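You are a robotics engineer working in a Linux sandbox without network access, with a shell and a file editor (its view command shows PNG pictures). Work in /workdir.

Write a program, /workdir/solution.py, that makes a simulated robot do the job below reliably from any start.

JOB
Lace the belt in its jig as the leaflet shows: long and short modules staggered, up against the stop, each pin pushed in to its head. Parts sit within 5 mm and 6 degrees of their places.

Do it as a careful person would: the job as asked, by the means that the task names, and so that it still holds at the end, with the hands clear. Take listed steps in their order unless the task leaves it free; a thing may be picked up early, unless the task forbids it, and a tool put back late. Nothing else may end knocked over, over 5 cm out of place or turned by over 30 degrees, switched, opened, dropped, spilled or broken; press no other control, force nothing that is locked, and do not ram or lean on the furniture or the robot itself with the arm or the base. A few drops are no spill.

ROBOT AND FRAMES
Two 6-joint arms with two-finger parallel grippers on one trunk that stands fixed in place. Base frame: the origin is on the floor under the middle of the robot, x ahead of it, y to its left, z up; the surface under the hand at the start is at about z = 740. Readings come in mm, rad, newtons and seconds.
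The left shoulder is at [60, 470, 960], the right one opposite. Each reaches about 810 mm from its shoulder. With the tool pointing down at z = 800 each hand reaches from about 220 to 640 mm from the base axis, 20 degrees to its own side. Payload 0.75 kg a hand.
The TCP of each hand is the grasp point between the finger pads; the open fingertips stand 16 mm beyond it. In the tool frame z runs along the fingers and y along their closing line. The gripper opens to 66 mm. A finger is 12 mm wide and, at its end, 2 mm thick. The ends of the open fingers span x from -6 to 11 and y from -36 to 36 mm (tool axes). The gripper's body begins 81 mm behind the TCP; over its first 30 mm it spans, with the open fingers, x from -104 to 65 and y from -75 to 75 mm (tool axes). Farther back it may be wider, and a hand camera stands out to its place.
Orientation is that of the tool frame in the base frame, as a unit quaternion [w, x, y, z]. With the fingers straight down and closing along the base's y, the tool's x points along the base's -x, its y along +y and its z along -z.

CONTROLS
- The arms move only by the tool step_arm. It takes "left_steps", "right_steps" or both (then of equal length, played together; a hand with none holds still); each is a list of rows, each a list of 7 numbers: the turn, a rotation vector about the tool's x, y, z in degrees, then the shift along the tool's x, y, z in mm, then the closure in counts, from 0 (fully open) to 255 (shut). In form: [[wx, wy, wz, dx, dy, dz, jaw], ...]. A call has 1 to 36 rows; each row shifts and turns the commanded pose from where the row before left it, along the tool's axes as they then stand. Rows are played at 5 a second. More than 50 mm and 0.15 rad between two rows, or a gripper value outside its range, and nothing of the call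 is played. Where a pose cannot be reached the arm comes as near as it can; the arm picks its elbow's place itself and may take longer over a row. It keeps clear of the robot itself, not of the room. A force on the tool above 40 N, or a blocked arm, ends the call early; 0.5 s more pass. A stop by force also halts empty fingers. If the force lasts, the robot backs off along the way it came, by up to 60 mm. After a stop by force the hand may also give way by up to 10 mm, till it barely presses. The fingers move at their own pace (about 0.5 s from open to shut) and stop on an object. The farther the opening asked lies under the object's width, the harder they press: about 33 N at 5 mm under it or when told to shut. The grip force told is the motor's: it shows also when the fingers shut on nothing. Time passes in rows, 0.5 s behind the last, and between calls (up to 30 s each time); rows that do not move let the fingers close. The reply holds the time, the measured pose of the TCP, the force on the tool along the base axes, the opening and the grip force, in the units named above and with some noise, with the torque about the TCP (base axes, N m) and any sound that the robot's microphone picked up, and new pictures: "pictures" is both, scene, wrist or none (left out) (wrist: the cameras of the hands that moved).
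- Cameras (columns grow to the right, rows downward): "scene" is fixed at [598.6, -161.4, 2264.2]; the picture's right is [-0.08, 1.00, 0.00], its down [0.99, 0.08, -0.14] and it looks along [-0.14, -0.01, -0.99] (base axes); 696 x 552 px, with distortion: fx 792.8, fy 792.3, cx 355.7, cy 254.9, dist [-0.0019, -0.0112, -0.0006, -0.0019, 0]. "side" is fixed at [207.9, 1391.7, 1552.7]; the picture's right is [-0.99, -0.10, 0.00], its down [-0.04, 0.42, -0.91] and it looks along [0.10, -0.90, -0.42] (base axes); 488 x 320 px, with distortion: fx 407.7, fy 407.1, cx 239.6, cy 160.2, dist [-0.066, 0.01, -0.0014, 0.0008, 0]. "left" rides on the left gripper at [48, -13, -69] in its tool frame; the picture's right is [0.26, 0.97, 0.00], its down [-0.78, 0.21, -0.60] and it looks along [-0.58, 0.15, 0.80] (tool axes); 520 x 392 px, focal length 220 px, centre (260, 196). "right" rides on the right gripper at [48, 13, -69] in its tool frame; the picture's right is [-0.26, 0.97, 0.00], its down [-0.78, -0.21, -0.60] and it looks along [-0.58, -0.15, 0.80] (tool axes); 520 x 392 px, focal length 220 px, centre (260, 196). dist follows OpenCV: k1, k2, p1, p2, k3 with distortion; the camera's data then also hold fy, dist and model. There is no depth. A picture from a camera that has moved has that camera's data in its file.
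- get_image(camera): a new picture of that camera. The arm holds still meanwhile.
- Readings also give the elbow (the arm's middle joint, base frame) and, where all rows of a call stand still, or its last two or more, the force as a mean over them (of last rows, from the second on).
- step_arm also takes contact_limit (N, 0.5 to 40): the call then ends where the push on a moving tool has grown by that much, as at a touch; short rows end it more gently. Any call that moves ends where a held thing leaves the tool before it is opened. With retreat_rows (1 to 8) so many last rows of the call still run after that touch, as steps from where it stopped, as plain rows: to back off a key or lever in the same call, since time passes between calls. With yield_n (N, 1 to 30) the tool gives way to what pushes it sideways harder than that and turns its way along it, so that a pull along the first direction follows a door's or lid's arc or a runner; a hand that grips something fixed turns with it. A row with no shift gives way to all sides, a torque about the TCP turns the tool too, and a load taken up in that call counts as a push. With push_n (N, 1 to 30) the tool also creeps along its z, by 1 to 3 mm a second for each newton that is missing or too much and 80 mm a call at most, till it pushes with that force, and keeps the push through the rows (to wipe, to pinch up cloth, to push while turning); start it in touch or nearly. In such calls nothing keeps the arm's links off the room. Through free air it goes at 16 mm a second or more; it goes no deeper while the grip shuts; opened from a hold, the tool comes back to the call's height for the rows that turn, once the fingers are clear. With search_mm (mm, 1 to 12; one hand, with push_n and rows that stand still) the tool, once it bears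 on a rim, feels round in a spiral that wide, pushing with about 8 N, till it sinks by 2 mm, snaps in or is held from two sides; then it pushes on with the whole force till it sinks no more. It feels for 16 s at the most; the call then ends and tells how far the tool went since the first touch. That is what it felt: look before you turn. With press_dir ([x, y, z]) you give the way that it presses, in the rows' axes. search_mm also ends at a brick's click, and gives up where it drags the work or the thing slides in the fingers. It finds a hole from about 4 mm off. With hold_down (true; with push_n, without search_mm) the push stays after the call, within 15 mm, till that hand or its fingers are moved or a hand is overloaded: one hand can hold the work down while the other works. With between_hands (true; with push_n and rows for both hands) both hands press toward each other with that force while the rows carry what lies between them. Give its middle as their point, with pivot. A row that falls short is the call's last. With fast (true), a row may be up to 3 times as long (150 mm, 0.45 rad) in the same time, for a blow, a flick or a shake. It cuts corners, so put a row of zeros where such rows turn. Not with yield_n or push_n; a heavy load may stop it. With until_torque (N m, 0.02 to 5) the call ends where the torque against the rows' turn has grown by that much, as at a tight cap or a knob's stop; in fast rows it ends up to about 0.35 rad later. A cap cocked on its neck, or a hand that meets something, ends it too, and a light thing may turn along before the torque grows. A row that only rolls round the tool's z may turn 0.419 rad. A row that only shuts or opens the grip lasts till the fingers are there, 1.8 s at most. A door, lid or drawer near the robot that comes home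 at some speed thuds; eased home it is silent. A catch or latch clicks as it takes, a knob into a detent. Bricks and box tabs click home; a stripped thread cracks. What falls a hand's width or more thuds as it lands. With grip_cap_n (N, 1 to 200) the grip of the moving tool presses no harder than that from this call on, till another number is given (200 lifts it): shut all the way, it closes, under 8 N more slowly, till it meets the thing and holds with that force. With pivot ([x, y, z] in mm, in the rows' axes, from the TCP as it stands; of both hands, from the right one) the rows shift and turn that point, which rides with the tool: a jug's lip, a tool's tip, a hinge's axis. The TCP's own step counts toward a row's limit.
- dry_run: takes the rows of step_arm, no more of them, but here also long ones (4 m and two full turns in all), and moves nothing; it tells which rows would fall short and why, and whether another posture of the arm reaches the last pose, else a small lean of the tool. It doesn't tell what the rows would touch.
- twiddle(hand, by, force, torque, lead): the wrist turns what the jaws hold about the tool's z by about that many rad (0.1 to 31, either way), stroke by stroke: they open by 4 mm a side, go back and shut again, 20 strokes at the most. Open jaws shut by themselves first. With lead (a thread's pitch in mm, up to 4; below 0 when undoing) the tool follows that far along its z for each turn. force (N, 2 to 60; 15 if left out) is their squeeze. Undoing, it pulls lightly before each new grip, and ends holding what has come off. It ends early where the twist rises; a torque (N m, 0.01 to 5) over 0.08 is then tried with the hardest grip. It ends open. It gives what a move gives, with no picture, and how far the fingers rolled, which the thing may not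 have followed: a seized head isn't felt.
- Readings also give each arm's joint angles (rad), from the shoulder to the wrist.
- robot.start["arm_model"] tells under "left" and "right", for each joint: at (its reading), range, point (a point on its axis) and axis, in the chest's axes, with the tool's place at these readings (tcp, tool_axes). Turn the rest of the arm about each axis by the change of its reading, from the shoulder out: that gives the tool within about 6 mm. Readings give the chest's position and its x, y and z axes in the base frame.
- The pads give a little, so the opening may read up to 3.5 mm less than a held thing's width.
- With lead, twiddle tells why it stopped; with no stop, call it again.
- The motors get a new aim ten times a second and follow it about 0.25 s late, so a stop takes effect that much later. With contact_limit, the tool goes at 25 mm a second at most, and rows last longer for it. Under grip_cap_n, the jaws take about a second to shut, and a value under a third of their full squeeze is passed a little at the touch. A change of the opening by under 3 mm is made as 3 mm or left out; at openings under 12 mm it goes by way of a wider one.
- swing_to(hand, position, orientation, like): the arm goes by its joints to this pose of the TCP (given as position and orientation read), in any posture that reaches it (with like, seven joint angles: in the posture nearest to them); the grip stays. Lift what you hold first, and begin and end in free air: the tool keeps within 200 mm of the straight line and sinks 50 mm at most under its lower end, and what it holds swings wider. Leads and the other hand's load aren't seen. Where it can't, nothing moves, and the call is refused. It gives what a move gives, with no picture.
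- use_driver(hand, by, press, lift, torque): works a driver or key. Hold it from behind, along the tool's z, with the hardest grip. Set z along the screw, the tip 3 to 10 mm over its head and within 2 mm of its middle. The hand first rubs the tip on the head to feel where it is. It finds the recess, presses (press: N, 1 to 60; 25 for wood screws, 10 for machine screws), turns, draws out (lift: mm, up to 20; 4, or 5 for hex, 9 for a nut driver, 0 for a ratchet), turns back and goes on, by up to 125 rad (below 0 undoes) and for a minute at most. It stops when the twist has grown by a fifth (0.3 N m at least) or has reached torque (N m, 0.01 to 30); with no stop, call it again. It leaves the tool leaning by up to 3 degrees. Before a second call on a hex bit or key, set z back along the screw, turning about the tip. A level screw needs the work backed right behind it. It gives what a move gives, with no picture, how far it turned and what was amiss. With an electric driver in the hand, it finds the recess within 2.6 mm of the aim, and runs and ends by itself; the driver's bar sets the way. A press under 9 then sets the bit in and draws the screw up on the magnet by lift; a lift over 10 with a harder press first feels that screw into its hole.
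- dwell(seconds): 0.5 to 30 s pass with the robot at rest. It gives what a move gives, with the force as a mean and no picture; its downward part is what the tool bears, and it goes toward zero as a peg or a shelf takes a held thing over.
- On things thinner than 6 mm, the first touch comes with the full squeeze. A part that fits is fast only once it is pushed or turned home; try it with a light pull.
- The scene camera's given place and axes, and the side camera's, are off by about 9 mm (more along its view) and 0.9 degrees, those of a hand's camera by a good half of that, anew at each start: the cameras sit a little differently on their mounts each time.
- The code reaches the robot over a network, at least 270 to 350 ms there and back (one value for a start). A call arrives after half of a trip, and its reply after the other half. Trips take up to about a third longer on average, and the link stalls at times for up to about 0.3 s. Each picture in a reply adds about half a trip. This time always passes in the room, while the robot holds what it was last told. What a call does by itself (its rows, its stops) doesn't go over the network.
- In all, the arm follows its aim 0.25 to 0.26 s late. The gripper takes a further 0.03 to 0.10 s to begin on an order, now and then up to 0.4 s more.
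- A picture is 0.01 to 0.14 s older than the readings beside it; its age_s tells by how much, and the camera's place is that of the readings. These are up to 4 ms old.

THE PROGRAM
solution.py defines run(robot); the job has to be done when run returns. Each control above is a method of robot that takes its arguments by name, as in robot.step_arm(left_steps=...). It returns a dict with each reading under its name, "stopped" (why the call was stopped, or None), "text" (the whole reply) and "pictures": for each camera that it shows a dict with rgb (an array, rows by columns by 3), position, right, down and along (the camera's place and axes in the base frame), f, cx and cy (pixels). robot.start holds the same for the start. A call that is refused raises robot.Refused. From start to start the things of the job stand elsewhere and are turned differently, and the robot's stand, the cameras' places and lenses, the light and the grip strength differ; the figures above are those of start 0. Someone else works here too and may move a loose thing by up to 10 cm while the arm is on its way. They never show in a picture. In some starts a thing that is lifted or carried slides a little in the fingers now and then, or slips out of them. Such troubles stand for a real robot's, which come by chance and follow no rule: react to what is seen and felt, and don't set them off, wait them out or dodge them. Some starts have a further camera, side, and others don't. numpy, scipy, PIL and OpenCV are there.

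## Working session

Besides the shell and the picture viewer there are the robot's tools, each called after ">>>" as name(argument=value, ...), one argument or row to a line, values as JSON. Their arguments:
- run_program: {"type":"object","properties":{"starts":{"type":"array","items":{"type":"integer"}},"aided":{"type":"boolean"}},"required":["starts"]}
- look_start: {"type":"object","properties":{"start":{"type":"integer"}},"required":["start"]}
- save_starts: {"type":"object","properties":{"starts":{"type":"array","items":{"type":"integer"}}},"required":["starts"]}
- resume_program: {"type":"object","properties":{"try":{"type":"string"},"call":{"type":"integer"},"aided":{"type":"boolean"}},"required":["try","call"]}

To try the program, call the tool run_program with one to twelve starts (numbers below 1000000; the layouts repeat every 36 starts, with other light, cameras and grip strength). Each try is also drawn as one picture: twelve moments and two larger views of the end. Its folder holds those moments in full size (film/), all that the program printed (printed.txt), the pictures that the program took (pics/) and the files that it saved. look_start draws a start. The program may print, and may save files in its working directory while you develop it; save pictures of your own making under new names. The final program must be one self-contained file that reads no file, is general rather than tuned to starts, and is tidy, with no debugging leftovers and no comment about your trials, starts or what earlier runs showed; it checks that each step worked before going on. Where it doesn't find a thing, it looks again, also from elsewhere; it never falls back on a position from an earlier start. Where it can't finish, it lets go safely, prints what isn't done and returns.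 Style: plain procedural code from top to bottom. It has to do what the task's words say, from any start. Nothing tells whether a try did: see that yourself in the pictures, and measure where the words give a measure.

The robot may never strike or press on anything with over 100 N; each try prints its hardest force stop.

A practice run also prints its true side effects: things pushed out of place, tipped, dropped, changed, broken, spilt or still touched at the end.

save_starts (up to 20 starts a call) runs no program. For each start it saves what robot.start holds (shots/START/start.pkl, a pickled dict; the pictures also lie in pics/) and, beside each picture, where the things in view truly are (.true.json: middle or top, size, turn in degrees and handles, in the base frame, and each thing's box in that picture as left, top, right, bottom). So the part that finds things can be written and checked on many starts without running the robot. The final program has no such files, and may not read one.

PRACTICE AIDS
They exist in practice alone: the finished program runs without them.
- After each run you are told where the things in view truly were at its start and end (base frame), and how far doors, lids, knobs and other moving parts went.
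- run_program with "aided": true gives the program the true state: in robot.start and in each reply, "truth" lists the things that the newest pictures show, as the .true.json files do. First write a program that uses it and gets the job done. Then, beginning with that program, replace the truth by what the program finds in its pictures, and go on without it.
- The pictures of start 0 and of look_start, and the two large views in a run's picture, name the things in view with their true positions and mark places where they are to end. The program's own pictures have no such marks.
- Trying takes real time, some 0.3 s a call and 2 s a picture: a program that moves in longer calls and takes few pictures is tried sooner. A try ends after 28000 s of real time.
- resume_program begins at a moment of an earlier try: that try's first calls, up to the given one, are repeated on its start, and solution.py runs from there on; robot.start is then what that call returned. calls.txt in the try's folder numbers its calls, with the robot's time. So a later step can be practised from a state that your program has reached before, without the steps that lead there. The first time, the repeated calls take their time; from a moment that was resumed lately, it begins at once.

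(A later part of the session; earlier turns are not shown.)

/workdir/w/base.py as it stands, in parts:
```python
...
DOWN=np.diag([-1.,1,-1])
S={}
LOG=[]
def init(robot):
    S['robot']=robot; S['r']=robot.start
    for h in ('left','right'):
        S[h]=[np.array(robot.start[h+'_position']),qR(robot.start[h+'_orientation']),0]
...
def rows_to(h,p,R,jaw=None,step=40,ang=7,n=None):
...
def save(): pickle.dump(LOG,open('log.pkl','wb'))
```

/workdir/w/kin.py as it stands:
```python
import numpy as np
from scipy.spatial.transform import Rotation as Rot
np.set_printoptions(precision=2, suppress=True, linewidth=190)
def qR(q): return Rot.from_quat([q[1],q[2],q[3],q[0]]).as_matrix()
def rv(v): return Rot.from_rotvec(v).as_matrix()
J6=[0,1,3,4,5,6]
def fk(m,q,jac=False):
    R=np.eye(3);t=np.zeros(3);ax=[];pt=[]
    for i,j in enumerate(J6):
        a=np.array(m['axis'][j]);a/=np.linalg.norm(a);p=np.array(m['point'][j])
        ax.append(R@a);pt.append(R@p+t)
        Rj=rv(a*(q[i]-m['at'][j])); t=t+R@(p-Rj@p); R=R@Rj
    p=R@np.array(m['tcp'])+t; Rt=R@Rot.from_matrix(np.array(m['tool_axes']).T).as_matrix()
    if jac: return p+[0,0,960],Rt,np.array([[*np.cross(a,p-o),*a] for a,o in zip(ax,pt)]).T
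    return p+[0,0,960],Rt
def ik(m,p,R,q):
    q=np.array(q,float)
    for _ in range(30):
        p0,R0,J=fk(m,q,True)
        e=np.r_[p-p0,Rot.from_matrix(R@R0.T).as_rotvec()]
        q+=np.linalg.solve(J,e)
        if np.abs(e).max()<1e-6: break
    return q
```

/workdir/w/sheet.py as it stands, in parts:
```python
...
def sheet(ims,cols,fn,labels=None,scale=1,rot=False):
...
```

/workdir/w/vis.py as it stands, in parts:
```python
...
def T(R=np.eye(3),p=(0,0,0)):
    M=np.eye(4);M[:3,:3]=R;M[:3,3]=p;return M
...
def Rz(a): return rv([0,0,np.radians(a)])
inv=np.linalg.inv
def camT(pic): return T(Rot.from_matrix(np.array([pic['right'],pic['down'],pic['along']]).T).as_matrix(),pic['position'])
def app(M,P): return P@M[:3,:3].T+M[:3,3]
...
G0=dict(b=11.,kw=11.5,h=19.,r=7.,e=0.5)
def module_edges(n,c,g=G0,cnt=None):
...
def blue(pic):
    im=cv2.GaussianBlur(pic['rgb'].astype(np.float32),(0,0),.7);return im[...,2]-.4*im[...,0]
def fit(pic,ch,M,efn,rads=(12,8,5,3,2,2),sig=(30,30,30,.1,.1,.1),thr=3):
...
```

>>> run_program(
  starts=[0],
  aided=true,
)

```text
start 0: the program ran to its end; ended at 186 s after 147 calls; force stops 0; side effects: none; picture: runs/005_start0/film.png
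truly, at the start (base frame, mm): long belt module middle [292.0, 177.0, 747.0], turned -100.0 degrees; short belt module middle [278.0, 17.0, 747.0], turned -76.0 degrees; long belt module middle [254.0, -96.0, 747.0], turned 103.0 degrees; short belt module middle [416.0, 138.0, 747.0], turned -148.0 degrees; hinge pin middle [299.0, -652.0, 759.0], turned -97.0 degrees; long belt module middle [377.0, 36.0, 747.0], turned -85.0 degrees; short belt module middle [342.0, -60.0, 747.0], turned -89.0 degrees; hinge pin middle [336.0, -656.0, 759.0], turned -97.0 degrees; long belt module middle [536.0, 189.0, 747.0], turned -103.0 degrees; short belt module middle [501.0, 40.0, 747.0], turned -103.0 degrees; hinge pin middle [374.0, -660.0, 759.0], turned -97.0 degrees; long belt module middle [470.0, -79.0, 747.0], turned -170.0 degrees; short belt module middle [588.0, -22.0, 747.0], turned -98.0 degrees; hinge pin middle [412.0, -665.0, 759.0], turned -97.0 degrees
truly, at the end (base frame, mm): long belt module middle [292.0, 177.0, 747.0], turned -100.0 degrees; short belt module middle [278.0, 17.0, 747.0], turned -76.0 degrees; long belt module middle [254.0, -96.0, 747.0], turned 103.0 degrees; short belt module middle [416.0, 138.0, 747.0], turned -148.0 degrees; hinge pin middle [299.0, -652.0, 759.0], turned -97.0 degrees; long belt module middle [377.0, 36.0, 747.0], turned -85.0 degrees; short belt module middle [342.0, -60.0, 747.0], turned -89.0 degrees; hinge pin middle [336.0, -656.0, 759.0], turned -97.0 degrees; long belt module middle [536.0, 189.0, 747.0], turned -103.0 degrees; short belt module middle [501.0, 40.0, 747.0], turned -103.0 degrees; hinge pin middle [374.0, -660.0, 759.0], turned -97.0 degrees; long belt module middle [470.0, -79.0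, 747.0], turned -170.0 degrees; short belt module middle [588.0, -22.0, 747.0], turned -98.0 degrees; hinge pin middle [412.0, -665.0, 759.0], turned -97.0 degrees; pin rest middle [355.0, -655.0, 750.0], turned -97.0 degrees
70.  850.] err [-4.1 12.4 -6.2] rot [ 1.86  0.31 -0.27] F [-2.1, 1.2, -0.2] o 66.0 0.0 
v right t 168.6 cmd [ 374. -670.  800.] err [-6.   8.7 -4. ] rot [ 1.89  0.71 -0.48] F [-0.8, 1.2, 0.1] o 66.0 0.0 
v right t 170.0 cmd [ 336. -700.  800.] err [ 0.2  8.9 -5.6] rot [ 1.59  0.12 -0.42] F [-1.4, 1.1, 0.7] o 66.0 0.1 
v right t 172.2 cmd [ 355. -650.  850.] err [-0.6  5.1 -8.9] rot [ 2.24  0.76 -0.06] F [1.5, -0.8, -0.9] o 66.0 0.0 
v right t 175.8 cmd [ 355. -650.  830.] err [-0.4  4.8 -1.9] rot [ 1.25 -0.19 -0.68] F [0.7, 0.2, 1.0] o 66.0 0.0 
v right t 179.4 cmd [ 355. -650.  830.] err [-1.9  6.2 -3.9] rot [ 1.55  0.15 -0.7 ] F [-0.8, 0.3, 0.5] o 66.0 0.0 
v right t 182.8 cmd [ 300. -600. 1000.] err [ -4.4   2.5 -11.3] rot [ 1.95  1.03 -0.23] F [0.0, 0.5, -0.8] o 66.0 0.0 
taken
time_s: 184.6
left_position: [404.7, 220.4, 1001.0]
left_orientation: [-0.009, 0.002, 1.0, 0.004]
left_force: [0.1, 0.0, -0.1]
left_ft_torque: [0.04, 0.01, -0.01]
left_opening: 66.0
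left_gripper_force: 0.1
left_joint angles: [0.625, 0.25, 0.0, 1.44, 0.003, 1.473, 0.62]
left_elbow: [166.9, 392.9, 1236.0]
right_position: [298.9, -600.5, 987.9]
right_orientation: [-0.003, -0.001, 1.0, 0.003]
right_force: [-0.1, -0.9, 0.6]
right_ft_torque: [0.03, 0.0, 0.03]
right_opening: 66.0
right_gripper_force: 0.0
right_joint angles: [-0.503, -0.248, 0.0, 2.08, 0.003, 1.318, -0.506]
right_elbow: [46.0, -461.9, 1264.9]
chest position: [0.1, -0.1, 959.9]
chest axes: [[1.0, 0.0, 0.0], [0.0, 1.0, 0.0], [0.0, 0.0, 1.0]]
right hand would fall short: row 1 (row 1: the arm is stretched; short by 594.0 mm and 0.0 rad; no clear posture reaches the last pose from here)
time_s: 186.0
left_position: [404.7, 220.4, 1001.0]
left_orientation: [-0.009, 0.002, 1.0, 0.004]
left_force: [0.1, -0.3, -0.2]
left_mean force: [0.08, -0.24, -0.17]
left_ft_torque: [-0.02, -0.04, -0.02]
left_opening: 66.0
left_gripper_force: 0.1
left_joint angles: [0.625, 0.25, 0.0, 1.44, 0.003, 1.473, 0.62]
left_elbow: [166.9, 392.9, 1236.0]
right_position: [298.8, -600.5, 987.7]
right_orientation: [-0.003, -0.001, 1.0, 0.004]
right_force: [0.8, -0.3, 0.7]
right_mean force: [0.34, -0.21, 0.6]
right_ft_torque: [0.03, -0.03, 0.05]
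right_opening: 66.0
right_gripper_force: 0.0
right_joint angles: [-0.503, -0.248, 0.0, 2.082, 0.003, 1.316, -0.506]
right_elbow: [46.0, -461.9, 1264.9]
right joints allow a turn about the tool's z of: [3.491, -2.443]
chest position: [0.1, -0.1, 959.9]
chest axes: [[1.0, 0.0, 0.0], [0.0, 1.0, 0.0], [0.0, 0.0, 1.0]]
```

```bash
cd /workdir; python3 -c "import matplotlib; print(matplotlib.__version__)"; cat > w/t2.py <<'EOF'
import sys; sys.path.insert(0,'w')
from vis import *; from sheet import sheet
import pickle
L=pickle.load(open('runs/005_start0/log.pkl','rb'));st=pickle.load(open('shots/0/start.pkl','rb'));m=st['arm_model']['right']
last=None
for i,(tag,h,p,R,r) in enumerate(L):
    if p is None: continue
    q=np.array(r[h+'_joint angles'])[J6];qc=ik(m,p,R,q)
    if tag=='' : q0=qc
    if tag in('','f') and (i<56 or i%2==0): print(i,np.round((qc-q0)[0]*1e3),np.round((q-q0)*1e3*[1,1,-1,1,1,1]).astype(int),r['right_force'])
    elif tag=='v': print(i,np.round((qc-q)*1e3).astype(int),np.sign(qc-last).astype(int),q)
    last=qc
ims=[(i,l[4]['pictures'][l[1]]['rgb']) for i,l in enumerate(L) if l[4]['pictures'] and l[0]=='v']
sheet([x[1] for x in ims],5,'w/a.png',[x[0] for x in ims],scale=0.7,rot=True)
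EOF
python3 w/t2.py
```

```text
0 0.0 [7 6 7 9 5 7] [-0.7, -0.2, -0.3]
1 0.0 [ 7  6  7 11  3  7] [-1.0, -0.4, -0.2]
2 4.0 [ 7  6  7 13  3  5] [-1.3, 0.0, -0.3]
3 8.0 [ 7  9  7 16  6  5] [-0.5, -0.5, 0.8]
4 12.0 [11 11  7 22 12  5] [-1.0, -0.9, -0.1]
5 16.0 [16 11  9 22 12 10] [-0.5, -1.1, 0.5]
6 20.0 [16 14  9 36 13  8] [-1.3, -0.8, 0.4]
7 24.0 [19 21 16 39 22  8] [-2.4, -1.6, 0.3]
8 28.0 [25 23 16 41 22 14] [-2.3, -0.6, -0.6]
9 32.0 [28 28 25 44 34 20] [-1.6, -1.4, 0.5]
10 36.0 [35 32 26 46 33 27] [-1.3, 0.0, 0.8]
11 40.0 [37 35 30 50 41 29] [-1.8, -1.0, 0.3]
12 44.0 [39 37 32 60 40 29] [-1.5, -1.5, 0.1]
13 40.0 [39 39 33 60 41 29] [-2.1, -1.3, 0.6]
14 36.0 [39 39 33 51 36 29] [-0.1, -0.3, 1.1]
15 32.0 [39 39 32 51 29 29] [1.5, 1.2, -0.1]
16 28.0 [39 39 32 44 27 26] [3.2, 0.4, -0.1]
17 24.0 [33 37 32 43 27 22] [1.6, 0.6, -1.6]
18 20.0 [26 37 25 43 17 15] [2.4, 0.8, 0.2]
19 16.0 [21 34 21 43 17 10] [2.8, 0.9, -0.4]
20 12.0 [21 30 18 30 13 10] [1.2, 0.0, -1.3]
21 8.0 [16 25 13 29  8  7] [2.5, 1.1, -0.8]
22 4.0 [11 20 11 29  6  0] [1.8, 1.4, -0.8]
23 0.0 [ 9 18  7 18  3 -2] [1.9, 1.1, -1.1]
24 -4.0 [ 6 14  4 18 -2 -6] [2.5, 1.9, -1.0]
25 -8.0 [ -1  11   0  18  -4 -13] [3.2, 0.5, -0.9]
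26 -12.0 [ -1   8  -7   8 -11 -14] [2.1, 0.9, -0.3]
27 -16.0 [-10   2 -10   8 -16 -21] [2.2, 0.6, -0.7]
28 -20.0 [-12  -3 -15  -3 -22 -25] [2.9, 1.1, -1.4]
29 -24.0 [-15  -8 -21  -1 -29 -28] [2.0, 1.0, -0.3]
30 -28.0 [-17 -10 -22  -8 -27 -28] [0.4, 1.6, -0.9]
31 -32.0 [-24 -15 -29  -8 -34 -35] [2.5, 1.0, -1.4]
32 -36.0 [-24 -19 -29 -17 -36 -39] [2.3, 0.7, -0.1]
33 -40.0 [-33 -20 -33 -17 -36 -48] [2.4, 1.3, -1.2]
34 -44.0 [-33 -26 -38 -27 -39 -48] [1.9, 1.1, -1.4]
35 -40.0 [-33 -27 -40 -27 -43 -46] [2.1, 0.5, -0.7]
36 -36.0 [-33 -27 -40 -27 -43 -41] [2.4, 0.3, 0.3]
37 -32.0 [-33 -27 -40 -13 -36 -42] [0.3, 0.2, -0.5]
38 -28.0 [-29 -27 -40 -13 -36 -41] [-1.2, -0.3, -0.5]
39 -24.0 [-26 -27 -36 -10 -27 -39] [-1.3, -0.3, -0.1]
40 -20.0 [-21 -24 -33  -8 -23 -27] [-2.6, -1.1, 0.5]
41 -16.0 [-17 -24 -31  -6 -22 -27] [-2.8, -0.5, 0.2]
42 -12.0 [-12 -17 -24  -3 -13 -18] [-2.1, -0.7, 0.1]
43 -8.0 [ -7 -15 -22   8 -13 -13] [-1.8, -0.1, 0.2]
44 -4.0 [ -7 -13 -21  11 -15 -13] [-2.5, -1.1, 0.4]
45 0.0 [ -3  -5 -12  16  -4 -13] [-2.1, -1.2, 0.5]
46 0.0 [ -3  -5 -12  16  -2 -13] [-1.5, -1.5, 1.0]
47 0.0 [ -3  -5 -10  16  -2 -13] [-1.2, -0.1, 0.4]
48 0.0 [ -1  -5 -10  16  -2 -13] [-1.3, -0.3, -0.2]
49 30.0 [28 27 23 41 29 17] [-1.3, -0.9, -0.3]
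50 30.0 [28 28 23 43 31 19] [-1.5, -0.8, -0.1]
51 -0.0 [ 6 18  7 23  3 -7] [2.0, 0.2, -0.4]
52 0.0 [ 6 18  7 23  3 -9] [2.3, 1.0, -1.1]
53 -30.0 [-21 -12 -24  -8 -27 -32] [2.1, 1.4, 0.0]
54 -30.0 [-21 -12 -24  -8 -27 -34] [2.3, 0.6, -0.9]
55 -0.0 [  0  -6 -14   9  -6  -9] [-2.3, -1.1, -0.1]
56 0.0 [  0  -5 -12  11  -6  -9] [-1.6, -0.9, 0.4]
58 0.0 [ -3 -13 -20  17  -3  -3] [-1.8, -1.0, 0.6]
60 8.0 [ 2 -1 -3 20  9 -3] [-2.1, -2.1, 0.5]
62 16.0 [11  6  2 27  9  4] [-2.3, -1.1, 0.2]
64 24.0 [21 19 15 34 25 18] [-1.8, -2.3, 0.5]
66 32.0 [28 26 22 41 32 22] [-3.1, -1.8, 0.3]
68 40.0 [39 33 29 45 36 37] [-2.8, -2.6, 0.1]
70 40.0 [39 40 37 55 48 37] [-1.3, -0.1, 0.2]
72 32.0 [39 38 37 45 39 34] [0.2, -1.0, 0.8]
74 24.0 [30 38 29 41 25 18] [1.7, 0.7, -0.4]
76 16.0 [23 38 25 32 23 16] [2.8, 2.7, -0.2]
78 8.0 [18 29 13 20 13  9] [2.4, 2.4, -1.1]
80 -0.0 [ 7 22  8 17  6  3] [2.0, 1.5, -1.5]
82 -8.0 [ -1  13  -1  10   1 -10] [1.1, 1.4, -0.3]
84 -16.0 [ -7   5 -10  -3 -15 -17] [1.5, 1.7, -0.5]
86 -24.0 [-13  -6 -22 -10 -27 -22] [2.3, 2.2, -0.6]
88 -32.0 [-20 -11 -26 -22 -29 -31] [2.7, 1.6, -0.8]
90 -40.0 [-33 -21 -38 -25 -45 -41] [1.8, 1.3, -0.8]
92 -40.0 [-36 -21 -38 -29 -38 -45] [1.1, 1.2, -0.4]
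94 -32.0 [-36 -23 -38 -20 -34 -43] [0.8, -0.6, -0.9]
96 -24.0 [-26 -23 -34 -18 -25 -31] [-1.5, -1.0, 0.1]
98 -16.0 [-15 -16 -19 -10 -12 -20] [-2.0, -2.9, 0.3]
100 -8.0 [-10 -14 -17   3 -12 -17] [-1.0, -1.0, 0.3]
102 -0.0 [ 0 -2 -3 10  6 -3] [-2.4, -1.7, 0.9]
104 0.0 [ 0 -1 -1 10  8 -3] [-2.0, -0.9, 0.8]
106 30.0 [32 26 23 36 36 29] [-2.8, -1.0, 0.6]
108 -0.0 [11 20  4 11  4  6] [2.7, 2.0, -0.2]
110 -30.0 [-22  -7 -19 -16 -20 -24] [2.4, 0.8, -0.9]
112 -0.0 [ 2 -2 -1  6  6 -8] [-2.1, -1.4, 0.2]
120 [  1 -13 -13 -16   2  12] [ 1 -1 -1  1  1  1] [0.49 0.16 1.96 0.02 1.05 0.47]
121 [ -2   4   8 -15  -5   7] [-1  1  1  1 -1 -1] [0.49 0.28 2.02 0.02 0.84 0.48]
122 [ -8   9 -16 -16   2   1] [-1  1 -1 -1  1 -1] [0.45 0.46 1.8  0.02 0.88 0.44]
123 [  6 -11  12 -13  -3  17] [ 1 -1  1  1 -1  1] [0.66 0.15 2.24 0.01 0.76 0.65]
124 [-11   8 -13 -13   4  -8] [-1  1 -1 -1  1 -1] [ 0.5   0.14  1.96  0.01  1.05 -1.07]
125 [  3  14 -11 -11  -4   8] [ 1  1 -1 -1 -1  1] [ 0.58  0.32  1.95  0.01  0.87 -1.  ]
126 [  4  18 -24 -10   6   8] [ 1  1 -1  1  1  1] [ 0.67  0.41  1.72  0.01  1.01 -0.91]
127 [ 4  7 -9 -5 -1  5] [ 1  1 -1  1  1  1] [ 0.8   0.61  1.45  0.01  1.09 -0.78]
128 [ 2  3 -6 -2  0  7] [ 1  1 -1  1  1  1] [0.95 0.66 1.36 0.   1.12 0.16]
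129 [  4 -19  11  -1  -4   9] [ 1 -1  1  1 -1  1] [1.04 0.6  1.5  0.   1.06 1.03]
130 [-4  1 -1  1 -5  7] [-1  1 -1  1  1  1] [0.91 0.83 1.04 0.   1.28 1.68]
131 [ -3 -29  20  -6  -7  12] [-1 -1  1 -1 -1  1] [0.88 0.8  1.14 0.01 1.22 2.44]
132 [ -3 -19  15  -8 -10  -7] [-1 -1  1  1 -1 -1] [0.64 0.41 1.74 0.01 1.   2.21]
133 [-11  11  -7 -16   4   3] [-1 -1  1  1 -1 -1] [-0.12  0.31  2.13  0.79  0.94  0.89]
134 [ -4  14 -34 -25   7  22] [ 1  1 -1  1  1  1] [-0.11  0.5   1.96  0.8   0.94  0.89]
135 [-13 -10  -6 -22  -5  12] [-1 -1  1  1 -1 -1] [-0.14  0.33  2.33  0.9   0.83  0.69]
136 [ -5   0 -42 -23  11  10] [-1  1 -1 -1  1 -1] [-0.84  0.46  1.83  0.48  1.34  0.63]
137 [  2  -3 -30 -16  -3   3] [ 1  1 -1  1 -1 -1] [-0.81  0.61  1.77  0.5   1.26  0.62]
138 [ -5 -11 -17 -21   4   6] [-1 -1  1 -1  1 -1] [-0.92  0.61  1.77  0.45  1.28  0.54]
139 [  4 -29   2 -34  -6  22] [ 1 -1  1 -1 -1  1] [-0.55  0.22  2.08  0.04  0.88  1.12]
140 [  2  -3  -6 -30  -2  10] [ 1  1  1 -1 -1 -1] [-0.55  0.24  2.1   0.03  0.81 -0.44]
141 [  0  -6 -10 -29   1   8] [ 1 -1  1 -1 -1 -1] [-0.55  0.25  2.1   0.03  0.81 -2.  ]
142 [ 14 -14 -26 -21   8  16] [ 1 -1 -1  1  1  1] [-0.51 -0.25  2.08  0.02  1.34 -0.51]Traceback (most recent call last):
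  File "<string>", line 1, in <module>
    import matplotlib; print(matplotlib.__version__)
    ^^^^^^^^^^^^^^^^^
ModuleNotFoundError: No module named 'matplotlib'
```

View /workdir/w/a.png

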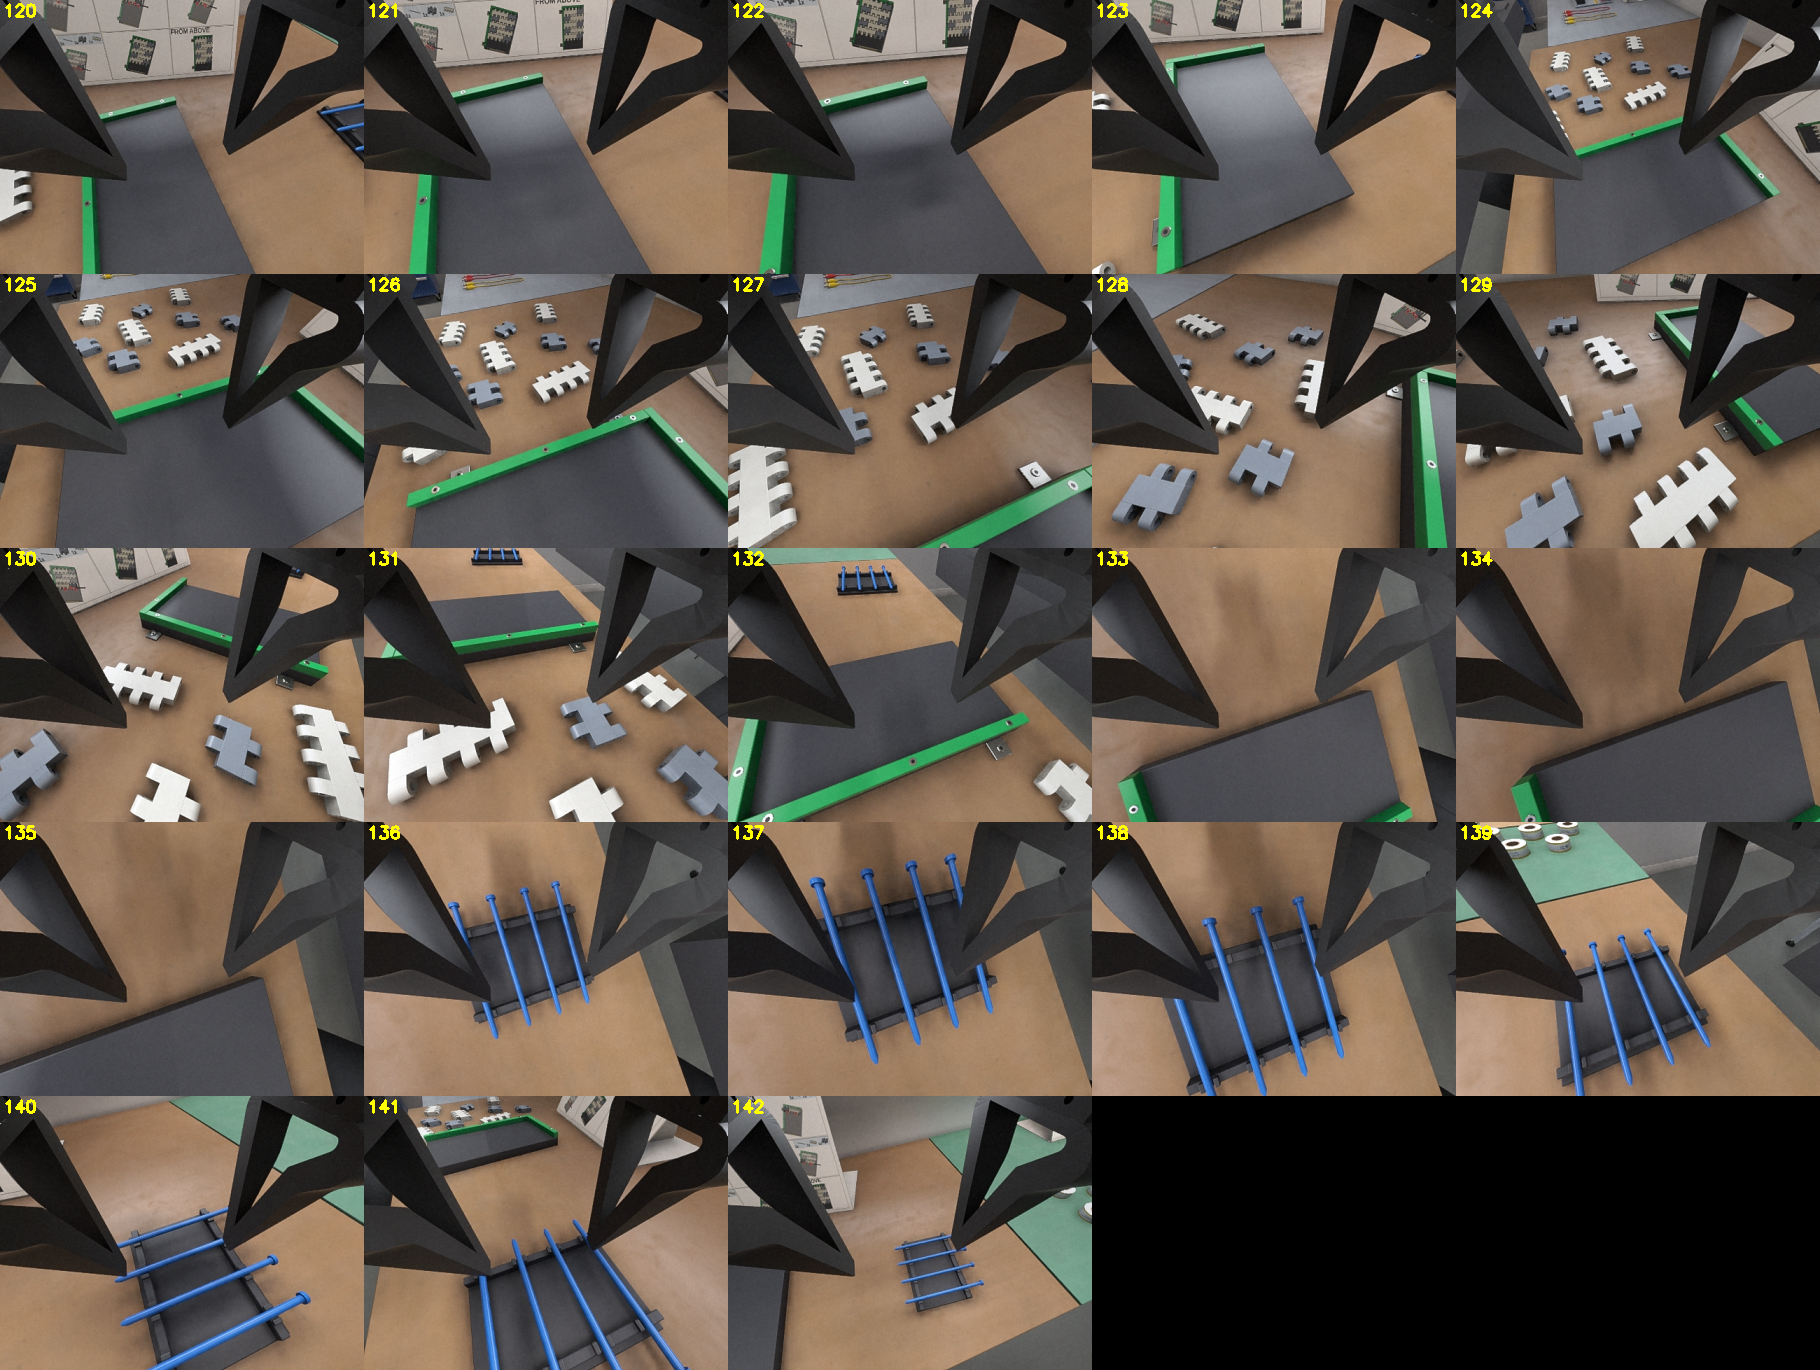

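```bash
cd /workdir; (cat w/base.py; sed -n '5,$p' w/kin.py) > solution.py; cat >> solution.py <<'EOF'
def run(robot):
    init(robot)
    h='right'; m=robot.start['arm_model'][h]
    rng=np.random.default_rng(0)
    p=np.array([430.,-330,830])
    S['r']=robot.swing_to(hand=h,position=list(p),orientation=[0,0,1,0]); S[h]=[p,DOWN,0]
    q0=ik(m,p,DOWN,np.array(S['r'][h+'_joint angles'])[J6])
    def play(qs,tag,qt):
        rows=[]
        for q in qs: rows+=rows_to(h,*fk(m,q),n=1)
        r=robot.step_arm(right_steps=rows,pictures='none'); S['r']=r
        LOG.append((tag,qt,qs,r))
    D=np.array([7,13,11,8,5,6])*1e-3
    q=q0
    for mode in ['plain','slow','d1','d2','d3','d4','d5']:
        for k in range(24):
            qt=q0+rng.uniform(-1,1,6)*0.02
            if mode=='plain': qs=[qt]
            if mode=='slow': qs=[q+(qt-q)*s for s in np.linspace(.1,1,10)]
            if mode=='d1': qs=[qt+D*a*(-1)**i for i,a in enumerate(np.linspace(2,0,12))]
            if mode=='d2': qs=[qt+D*a*(-1)**(i//2) for i,a in enumerate(np.linspace(2,0,20))]
            if mode=='d3': qs=[qt+D*a*(-1)**i for i,a in enumerate(np.linspace(4,0,24))]
            if mode=='d4': qs=[qt+D*a*(-1)**(i//2) for i,a in enumerate(np.linspace(1.6,.6,32))]+[qt]
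            if mode=='d5': qs=[qt+D*a*(-1)**i for i,a in enumerate(np.linspace(2.5,1,30))]+[qt]
            play(qs,mode,qt); q=qt
    for k in range(12): play([q],'still',q)
    for k in range(90):
        q=q+np.array([1,1,-1,1,1,1])*1e-3*(1 if k<45 else -1); play([q],'ramp',q)
    save()
EOF
```

```text
(no output)
```

>>> run_program(
  starts=[0],
)

```text
start 0: the program crashed; ended at 292 s after 98 calls; force stops 0; side effects: none; picture: runs/006_start0/film.png
truly, at the start (base frame, mm): long belt module middle [292.0, 177.0, 747.0], turned -100.0 degrees; short belt module middle [278.0, 17.0, 747.0], turned -76.0 degrees; long belt module middle [254.0, -96.0, 747.0], turned 103.0 degrees; short belt module middle [416.0, 138.0, 747.0], turned -148.0 degrees; hinge pin middle [299.0, -652.0, 759.0], turned -97.0 degrees; long belt module middle [377.0, 36.0, 747.0], turned -85.0 degrees; short belt module middle [342.0, -60.0, 747.0], turned -89.0 degrees; hinge pin middle [336.0, -656.0, 759.0], turned -97.0 degrees; long belt module middle [536.0, 189.0, 747.0], turned -103.0 degrees; short belt module middle [501.0, 40.0, 747.0], turned -103.0 degrees; hinge pin middle [374.0, -660.0, 759.0], turned -97.0 degrees; long belt module middle [470.0, -79.0, 747.0], turned -170.0 degrees; short belt module middle [588.0, -22.0, 747.0], turned -98.0 degrees; hinge pin middle [412.0, -665.0, 759.0], turned -97.0 degrees
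truly, at the end (base frame, mm): long belt module middle [292.0, 177.0, 747.0], turned -100.0 degrees; short belt module middle [278.0, 17.0, 747.0], turned -76.0 degrees; long belt module middle [254.0, -96.0, 747.0], turned 103.0 degrees; short belt module middle [416.0, 138.0, 747.0], turned -148.0 degrees; hinge pin middle [299.0, -652.0, 759.0], turned -97.0 degrees; long belt module middle [377.0, 36.0, 747.0], turned -85.0 degrees; short belt module middle [342.0, -60.0, 747.0], turned -89.0 degrees; hinge pin middle [336.0, -656.0, 759.0], turned -97.0 degrees; long belt module middle [536.0, 189.0, 747.0], turned -103.0 degrees; short belt module middle [501.0, 40.0, 747.0], turned -103.0 degrees; hinge pin middle [374.0, -660.0, 759.0], turned -97.0 degrees; long belt module middle [470.0, -79.0, 747.0], turned -170.0 degrees; short belt module middle [588.0, -22.0, 747.0], turned -98.0 degrees; hinge pin middle [412.0, -665.0, 759.0], turned -97.0 degrees; belt leaflet middle [733.0, -330.0, 873.0], turned -102.0 degrees; pin rest middle [355.0, -655.0, 750.0], turned -97.0 degrees
Traceback (most recent call last):
  File "solution.py", line 78, in run
    play(qs,mode,qt); q=qt
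    ~~~~^^^^^^^^^^^^
  File "solution.py", line 64, in play
    r=robot.step_arm(right_steps=rows,pictures='none'); S['r']=r
Refused: row 1 steps farther than a row can; nothing moved
```

```bash
cd /workdir; sed -i 's/np.linspace(4,0,24)/np.linspace(2,0,30)/; s/np.linspace(2.5,1,30)/np.linspace(1.5,.8,20)/' solution.py
```

```text
(no output)
```

>>> run_program(
  starts=[0],
  aided=true,
)

```text
start 0: the program ran to its end; ended at 865 s after 271 calls; force stops 0; side effects: none; picture: runs/007_start0/film.png
truly, at the start (base frame, mm): long belt module middle [292.0, 177.0, 747.0], turned -100.0 degrees; short belt module middle [278.0, 17.0, 747.0], turned -76.0 degrees; long belt module middle [254.0, -96.0, 747.0], turned 103.0 degrees; short belt module middle [416.0, 138.0, 747.0], turned -148.0 degrees; hinge pin middle [299.0, -652.0, 759.0], turned -97.0 degrees; long belt module middle [377.0, 36.0, 747.0], turned -85.0 degrees; short belt module middle [342.0, -60.0, 747.0], turned -89.0 degrees; hinge pin middle [336.0, -656.0, 759.0], turned -97.0 degrees; long belt module middle [536.0, 189.0, 747.0], turned -103.0 degrees; short belt module middle [501.0, 40.0, 747.0], turned -103.0 degrees; hinge pin middle [374.0, -660.0, 759.0], turned -97.0 degrees; long belt module middle [470.0, -79.0, 747.0], turned -170.0 degrees; short belt module middle [588.0, -22.0, 747.0], turned -98.0 degrees; hinge pin middle [412.0, -665.0, 759.0], turned -97.0 degrees
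truly, at the end (base frame, mm): long belt module middle [292.0, 177.0, 747.0], turned -100.0 degrees; short belt module middle [278.0, 17.0, 747.0], turned -76.0 degrees; long belt module middle [254.0, -96.0, 747.0], turned 103.0 degrees; short belt module middle [416.0, 138.0, 747.0], turned -148.0 degrees; hinge pin middle [299.0, -652.0, 759.0], turned -97.0 degrees; long belt module middle [377.0, 36.0, 747.0], turned -85.0 degrees; short belt module middle [342.0, -60.0, 747.0], turned -89.0 degrees; hinge pin middle [336.0, -656.0, 759.0], turned -97.0 degrees; long belt module middle [536.0, 189.0, 747.0], turned -103.0 degrees; short belt module middle [501.0, 40.0, 747.0], turned -103.0 degrees; hinge pin middle [374.0, -660.0, 759.0], turned -97.0 degrees; long belt module middle [470.0, -79.0, 747.0], turned -170.0 degrees; short belt module middle [588.0, -22.0, 747.0], turned -98.0 degrees; hinge pin middle [412.0, -665.0, 759.0], turned -97.0 degrees; belt leaflet middle [733.0, -330.0, 873.0], turned -102.0 degrees; pin rest middle [355.0, -655.0, 750.0], turned -97.0 degrees
```

```bash
cd /workdir; cat > w/t3.py <<'EOF'
import sys,glob; sys.path.insert(0,'w')
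from vis import *
import pickle
L=pickle.load(open(sorted(glob.glob('runs/*/log.pkl'))[-1],'rb'));st=pickle.load(open('shots/0/start.pkl','rb'));m=st['arm_model']['right']
from collections import defaultdict
A=defaultdict(list)
for tag,qt,qs,r in L:
    q=np.array(r['right_joint angles'])[J6];p=np.array(r['right_position'])
    qp=ik(m,p,qR(r['right_orientation']),q)
    A[tag].append(np.r_[(q-qt)*1e3,p-fk(m,qt)[0],(qp-q)*1e3,q*1e3,p])
for k,a in A.items():
    a=np.array(a);print(k,'mean',a[:,:9].mean(0),'sd',a[:,:9].std(0))
a=np.array(A['still']);print(a[:,15:].T)
a=np.array(A['ramp']);print((a[:,15:21]-a[0,15:21]).round().astype(int).T)
EOF
python3 w/t3.py
```

```text
plain mean [-0.56 14.37  9.3  -0.87 -0.7  -0.48 -4.72 -2.49 -7.81] sd [4.98 8.99 7.1  3.06 2.89 5.76 2.96 2.48 4.  ]
slow mean [-0.06 15.18 10.24 -1.11 -2.97  4.78 -4.94 -2.22 -8.21] sd [6.2  9.23 6.16 3.16 4.2  6.13 2.44 2.72 3.62]
d1 mean [ 1.28 10.87 15.51  1.78 -5.77  5.8  -6.06 -1.74 -7.72] sd [2.33 2.11 2.74 2.57 4.49 3.42 1.1  0.97 0.91]
d2 mean [ 2.45 12.38 15.03  1.67 -8.83  2.81 -5.67 -0.97 -8.14] sd [1.99 2.43 2.46 1.96 2.59 2.93 0.77 0.84 0.68]
d3 mean [  3.29  13.31  14.34   3.61 -10.9    0.01  -5.46  -0.1   -8.43] sd [1.34 2.14 2.25 1.93 2.54 2.61 0.69 0.62 0.72]
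d4 mean [ 10.49  15.42  18.02  -1.5  -20.01   7.73  -6.14   1.61 -10.17] sd [4.03 2.69 1.93 3.57 3.96 6.48 0.76 1.35 1.12]
d5 mean [ 17.66  21.84  15.74  -3.81 -22.23  18.77  -6.61   4.19 -12.07] sd [1.56 1.53 2.74 1.98 3.   2.23 0.85 0.79 0.8 ]
still mean [ 18.74  22.05  10.66  -2.53 -17.15  22.9   -5.87   4.91 -11.14] sd [0.   1.   0.   0.   0.   0.   0.09 0.07 0.13]
ramp mean [ 17.16  23.08  13.52  -3.33 -21.44  19.19  -6.31   4.01 -12.22] sd [5.57 9.11 6.26 4.33 3.11 5.4  0.55 2.79 2.26]
[[ 380.   380.   380.   380.   380.   380.   380.   380.   380.   380.   380.   380. ]
 [ 386.   386.   386.   386.   386.   386.   384.   384.   384.   384.   384.   384. ]
 [1902.  1902.  1902.  1902.  1902.  1902.  1902.  1902.  1902.  1902.  1902.  1902. ]
 [  12.    12.    12.    12.    12.    12.    12.    12.    12.    12.    12.    12. ]
 [ 864.   864.   864.   864.   864.   864.   864.   864.   864.   864.   864.   864. ]
 [ 374.   374.   374.   374.   374.   374.   374.   374.   374.   374.   374.   374. ]
 [ 423.6  423.7  423.7  423.7  423.8  423.8  423.8  423.8  423.8  423.9  423.9  423.9]
 [-323.1 -323.1 -323.  -323.  -323.  -323.  -323.  -322.9 -322.9 -322.9 -322.9 -322.9]
 [ 818.7  818.8  818.8  818.9  818.9  818.9  819.   819.   819.   819.1  819.1  819.1]]
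[[  0   0   0   0   0   0   0   2   2   2   2   4   4   7   7  11  11  11  13  13  16  16  16  18  20  20  23  23  23  25  27  27  27  27  28  28  30  30  30  30  34  34  35  35  37  37
   37  37  37  37  37  37  37  37  37  37  35  35  35  34  32  32  32  30  30  30  27  27  27  23  23  21  21  21  21  21  20  18  18  16  16  14  13  11  11  11   7   7   4   4]
 [  0   0   0   0   0   0   2   2   2   7   7   7   7   9  10  10  10  14  16  16  16  16  16  17  19  21  21  21  23  23  24  24  26  26  30  30  30  31  33  33  33  33  35  35  37  38
   38  40  40  40  40  40  40  40  38  38  38  38  38  38  38  38  38  38  37  37  37  37  37  33  33  33  33  31  30  30  28  28  26  23  23  23  21  19  19  19  17  17  16  12]
 [  0  -1  -1  -1  -1  -1  -1  -1  -1  -3  -5  -5  -5  -7  -7  -8  -8 -12 -15 -15 -15 -15 -17 -17 -17 -19 -19 -19 -19 -21 -21 -21 -22 -22 -22 -24 -24 -29 -31 -31 -31 -31 -33 -33 -33 -33
  -34 -34 -34 -34 -34 -34 -34 -34 -34 -34 -34 -34 -33 -33 -33 -33 -31 -31 -29 -29 -28 -28 -28 -22 -22 -22 -22 -22 -19 -19 -19 -17 -17 -14 -14 -14 -14  -8  -8  -8  -8  -7  -7  -3]
 [  0   0   0   0   2   4   4   4   7   9   9   9   9  11  11  11  11  14  16  16  16  16  16  16  19  19  19  19  19  19  21  21  35  35  35  35  35  39  39  39  40  40  40  40  42  44
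   44  44  44  44  44  44  44  35  35  35  35  35  35  35  35  26  26  26  26  26  26  26  26  25  25  19  14  14  12  12  12  12  12  11  11  11  11   9   9   9   9   9   9  -3]
 [  0   0   0   0   3   2   2   2   5   7   7   7   7   7   9   9   9  16  21  21  21  21  19  17  24  24  24  24  23  23  23  23  26  24  24  24  24  35  35  35  35  35  35  35  35  38
   38  38  38  31  31  31  31  30  31  31  26  26  26  26  26  24  23  23  21  21  21  21  23  14  14  16  17  17  10  10  10  10  10   7   9   9   9   0   0   0   0   0   2  -2]
 [  0  -2   0   0  -2   0   0   0   0   0   0   0   0   1   8  12  12  12  12  12  13  13  13  15  20  20  24  24  26  26  27  27  27  27  27  27  29  29  29  29  29  29  29  31  33  34
   34  34  34  34  34  34  34  34  33  33  33  33  33  29  29  29  29  27  27  27  24  24  24  22  22  20  20  20  20  20  20  19  19  10  10   8   8   6   6   6   3   3   0   1]]
```

```bash
cd /workdir; cat > w/t4.py <<'EOF'
import sys; sys.path.insert(0,'w')
from vis import *; from sheet import sheet
import pickle
L=pickle.load(open('runs/005_start0/log.pkl','rb'))
G0.update(b=11.4,kw=11.5)
mods=[(t['centre'],t['yaw'],8 if 'long' in t['name'] else 4) for t in __import__('json').load(open('shots/0/pics/000_scene.true.json'))['things'] if 'module' in t['name']]
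def alled(c):
    out=[]
    for p,y,n in mods:
        W=T(Rz(y),(p[0],p[1],740));E=module_edges(n,app(inv(W),c))
        out.append(np.c_[app(W,E[:,:3]),E[:,3:6]@W[:3,:3].T,E[:,6:]@W[:3,:3].T])
    return np.vstack(out)
res={};ims=[]
for i in range(124,132):
    pic=L[i][4]['pictures']['right'];C=camT(pic);ch=blue(pic);best=None
    piv=T(p=(400,0,750))
    for a in np.radians([-4,-2,0,2,4]):
        for b in np.radians([-4,-2,0,2,4]):
            M=inv(C@T(rv([a,b,0])))
            E=alled(C[:3,3]);P=app(M,E[:,:3]);E=E[P[:,2]>40][::2];E[:,:3]-=piv[:3,3]
            r=fit(pic,ch,M@piv,lambda c:E,rads=(8,6,4,3,2))
            if best is None or r[1]>best[1]: best=r
    C2=piv@inv(best[0]);res[i]=C2
    print(i,best[1:],C2[:3,3]-C[:3,3],np.degrees(Rot.from_matrix(C2[:3,:3]@C[:3,:3].T).as_rotvec()))
pickle.dump(res,open('w/c5.pkl','wb'))
for i in (126,130):
    pic=L[i][4]['pictures']['right'];ims.append(cv2.resize(pic['rgb'],None,fx=2,fy=2,interpolation=cv2.INTER_CUBIC))
sheet(ims,2,'w/a.png')
EOF
time python3 w/t4.py
```

```text
124 (np.float64(0.8328358208955224), np.float64(0.19919459178031226)) [ 0.96 -4.58  3.49] [ 0.47  2.01 -5.04]
125 (np.float64(0.7803030303030303), np.float64(0.21258747154347996)) [ 0.89 -5.16  4.35] [ 0.18  1.94 -5.26]
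126 (np.float64(0.7348484848484849), np.float64(0.2028669795089474)) [ 1.85 -5.72  4.06] [ 0.21  2.04 -5.  ]
127 (np.float64(0.684375), np.float64(0.18568367143526765)) [ 2.71 -6.05  4.69] [ 0.    2.11 -4.85]
128 (np.float64(0.5557251908396946), np.float64(0.21239463396569586)) [ 3.14 -5.09  7.41] [-0.19  2.3  -4.84]
129 (np.float64(0.4369230769230769), np.float64(0.25795186917348734)) [ 4.64 -4.08  7.43] [-0.14  2.25 -4.91]
130 (np.float64(0.4091778202676864), np.float64(0.1906297025663784)) [ 5.23 -3.73  6.14] [ 0.13  2.25 -4.59]
131 (np.float64(0.39635535307517084), np.float64(0.28679600033546143)) [ 6.44 -4.95  5.36] [ 0.48  2.16 -4.6 ]
real	0m7.078s
user	0m6.570s
sys	0m0.307s
```

View /workdir/w/a.png

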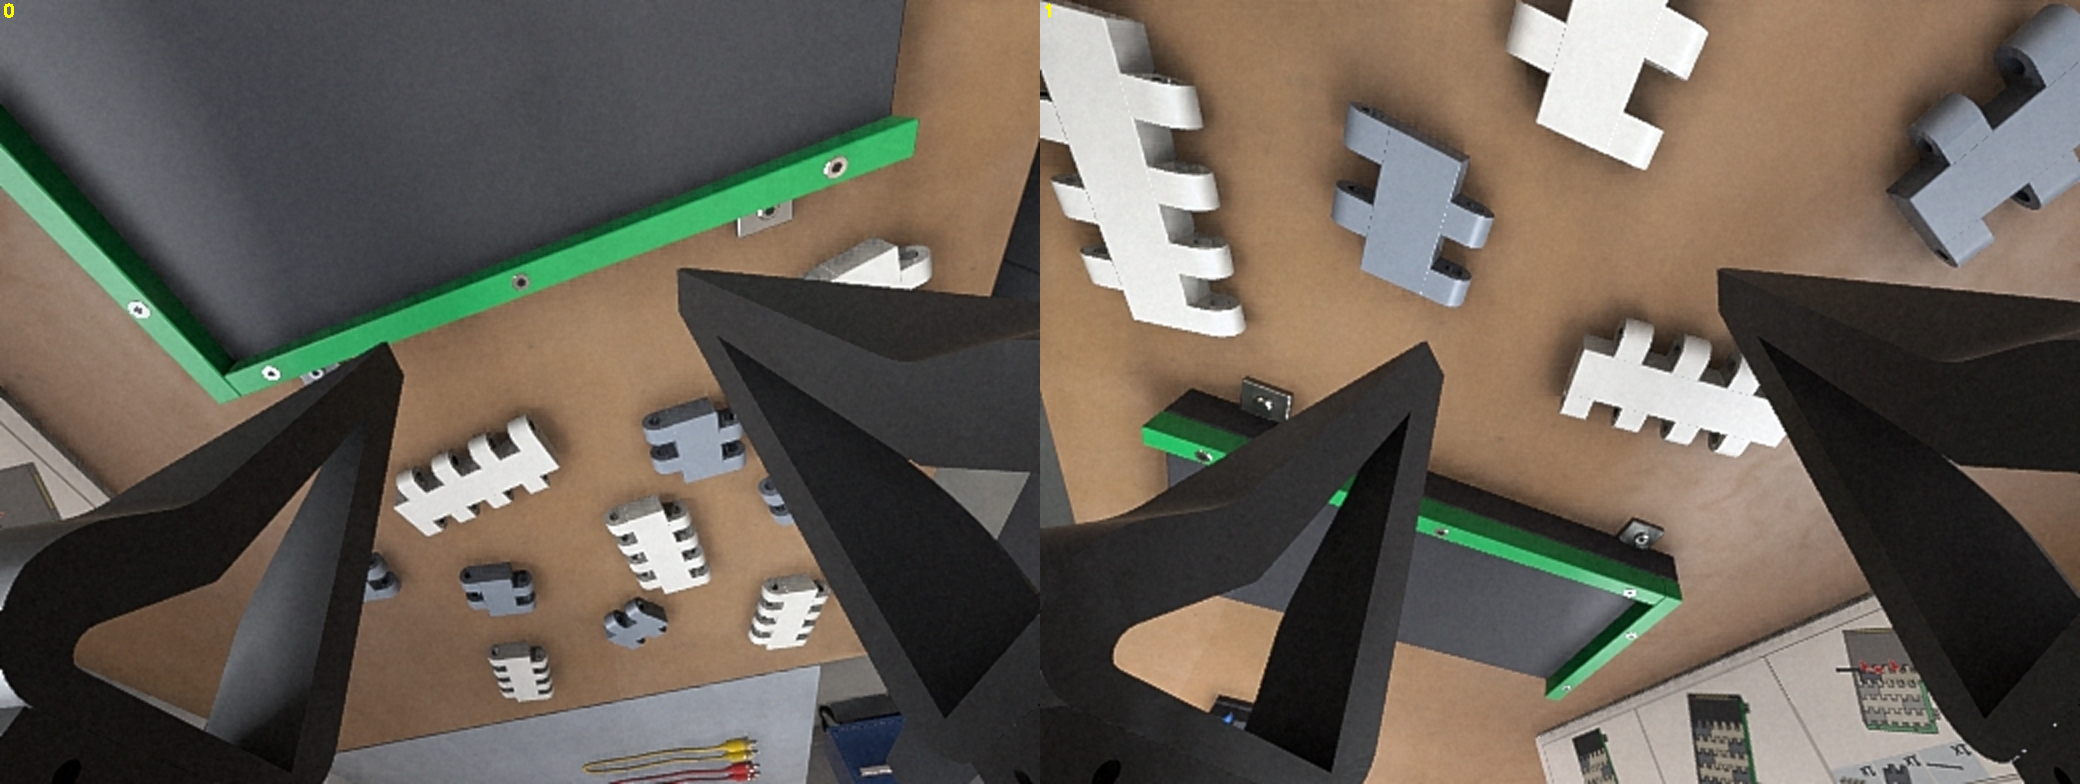

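```bash
cd /workdir; cat > w/t5.py <<'EOF'
import sys; sys.path.insert(0,'w')
from vis import *; from sheet import sheet
import pickle
L=pickle.load(open('runs/005_start0/log.pkl','rb'));C=pickle.load(open('w/c5.pkl','rb'))
def ray(i,u):
    pic=L[i][4]['pictures']['right'];d=np.r_[(np.array(u)/2-[260,196])/pic['f'],1];d=C[i][:3,:3]@d;return C[i][:3,3],d/np.linalg.norm(d)
def tri(*a):
    A=np.zeros((3,3));b=np.zeros(3)
    for i,u in a:
        o,d=ray(i,u);P=np.eye(3)-np.outer(d,d);A+=P;b+=P@o
    return np.linalg.solve(A,b)
def pl(i,u,z):
    o,d=ray(i,u);return o+d*(z-o[2])/d[2]
a=tri((126,(912,153)),(130,(103,426)));b=tri((126,(917,121)),(130,(104,440)));c=tri((126,(222,403)),(130,(642,599)))
print(a,b,c,pl(130,(153,390),740),pl(130,(632,556),740),pl(130,(512,700),a[2]),pl(130,(506,692),a[2]),pl(126,(226,378),a[2]))
ims=[L[i][4]['pictures']['right']['rgb'] for i in (114,116,117,118,119)]
print([L[i][4]['right_opening'] for i in range(114,120)])
sheet(ims+[L[137][4]['pictures']['right']['rgb']],3,'w/a.png',scale=1.25)
EOF
time python3 w/t5.py
```

```text
[ 265.47 -189.23  768.76] [ 265.2  -198.67  768.48] [ 541.59 -188.02  768.32] [ 266.22 -190.45  740.  ] [ 540.96 -188.97  740.  ] [ 538.75 -354.17  768.76] [ 528.52 -343.28  768.76] [ 530.59 -198.09  768.76]
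[66.0, 48.9, 33.0, 16.9, 9.9, 0.0]
real	0m0.657s
user	0m0.623s
sys	0m0.091s
```

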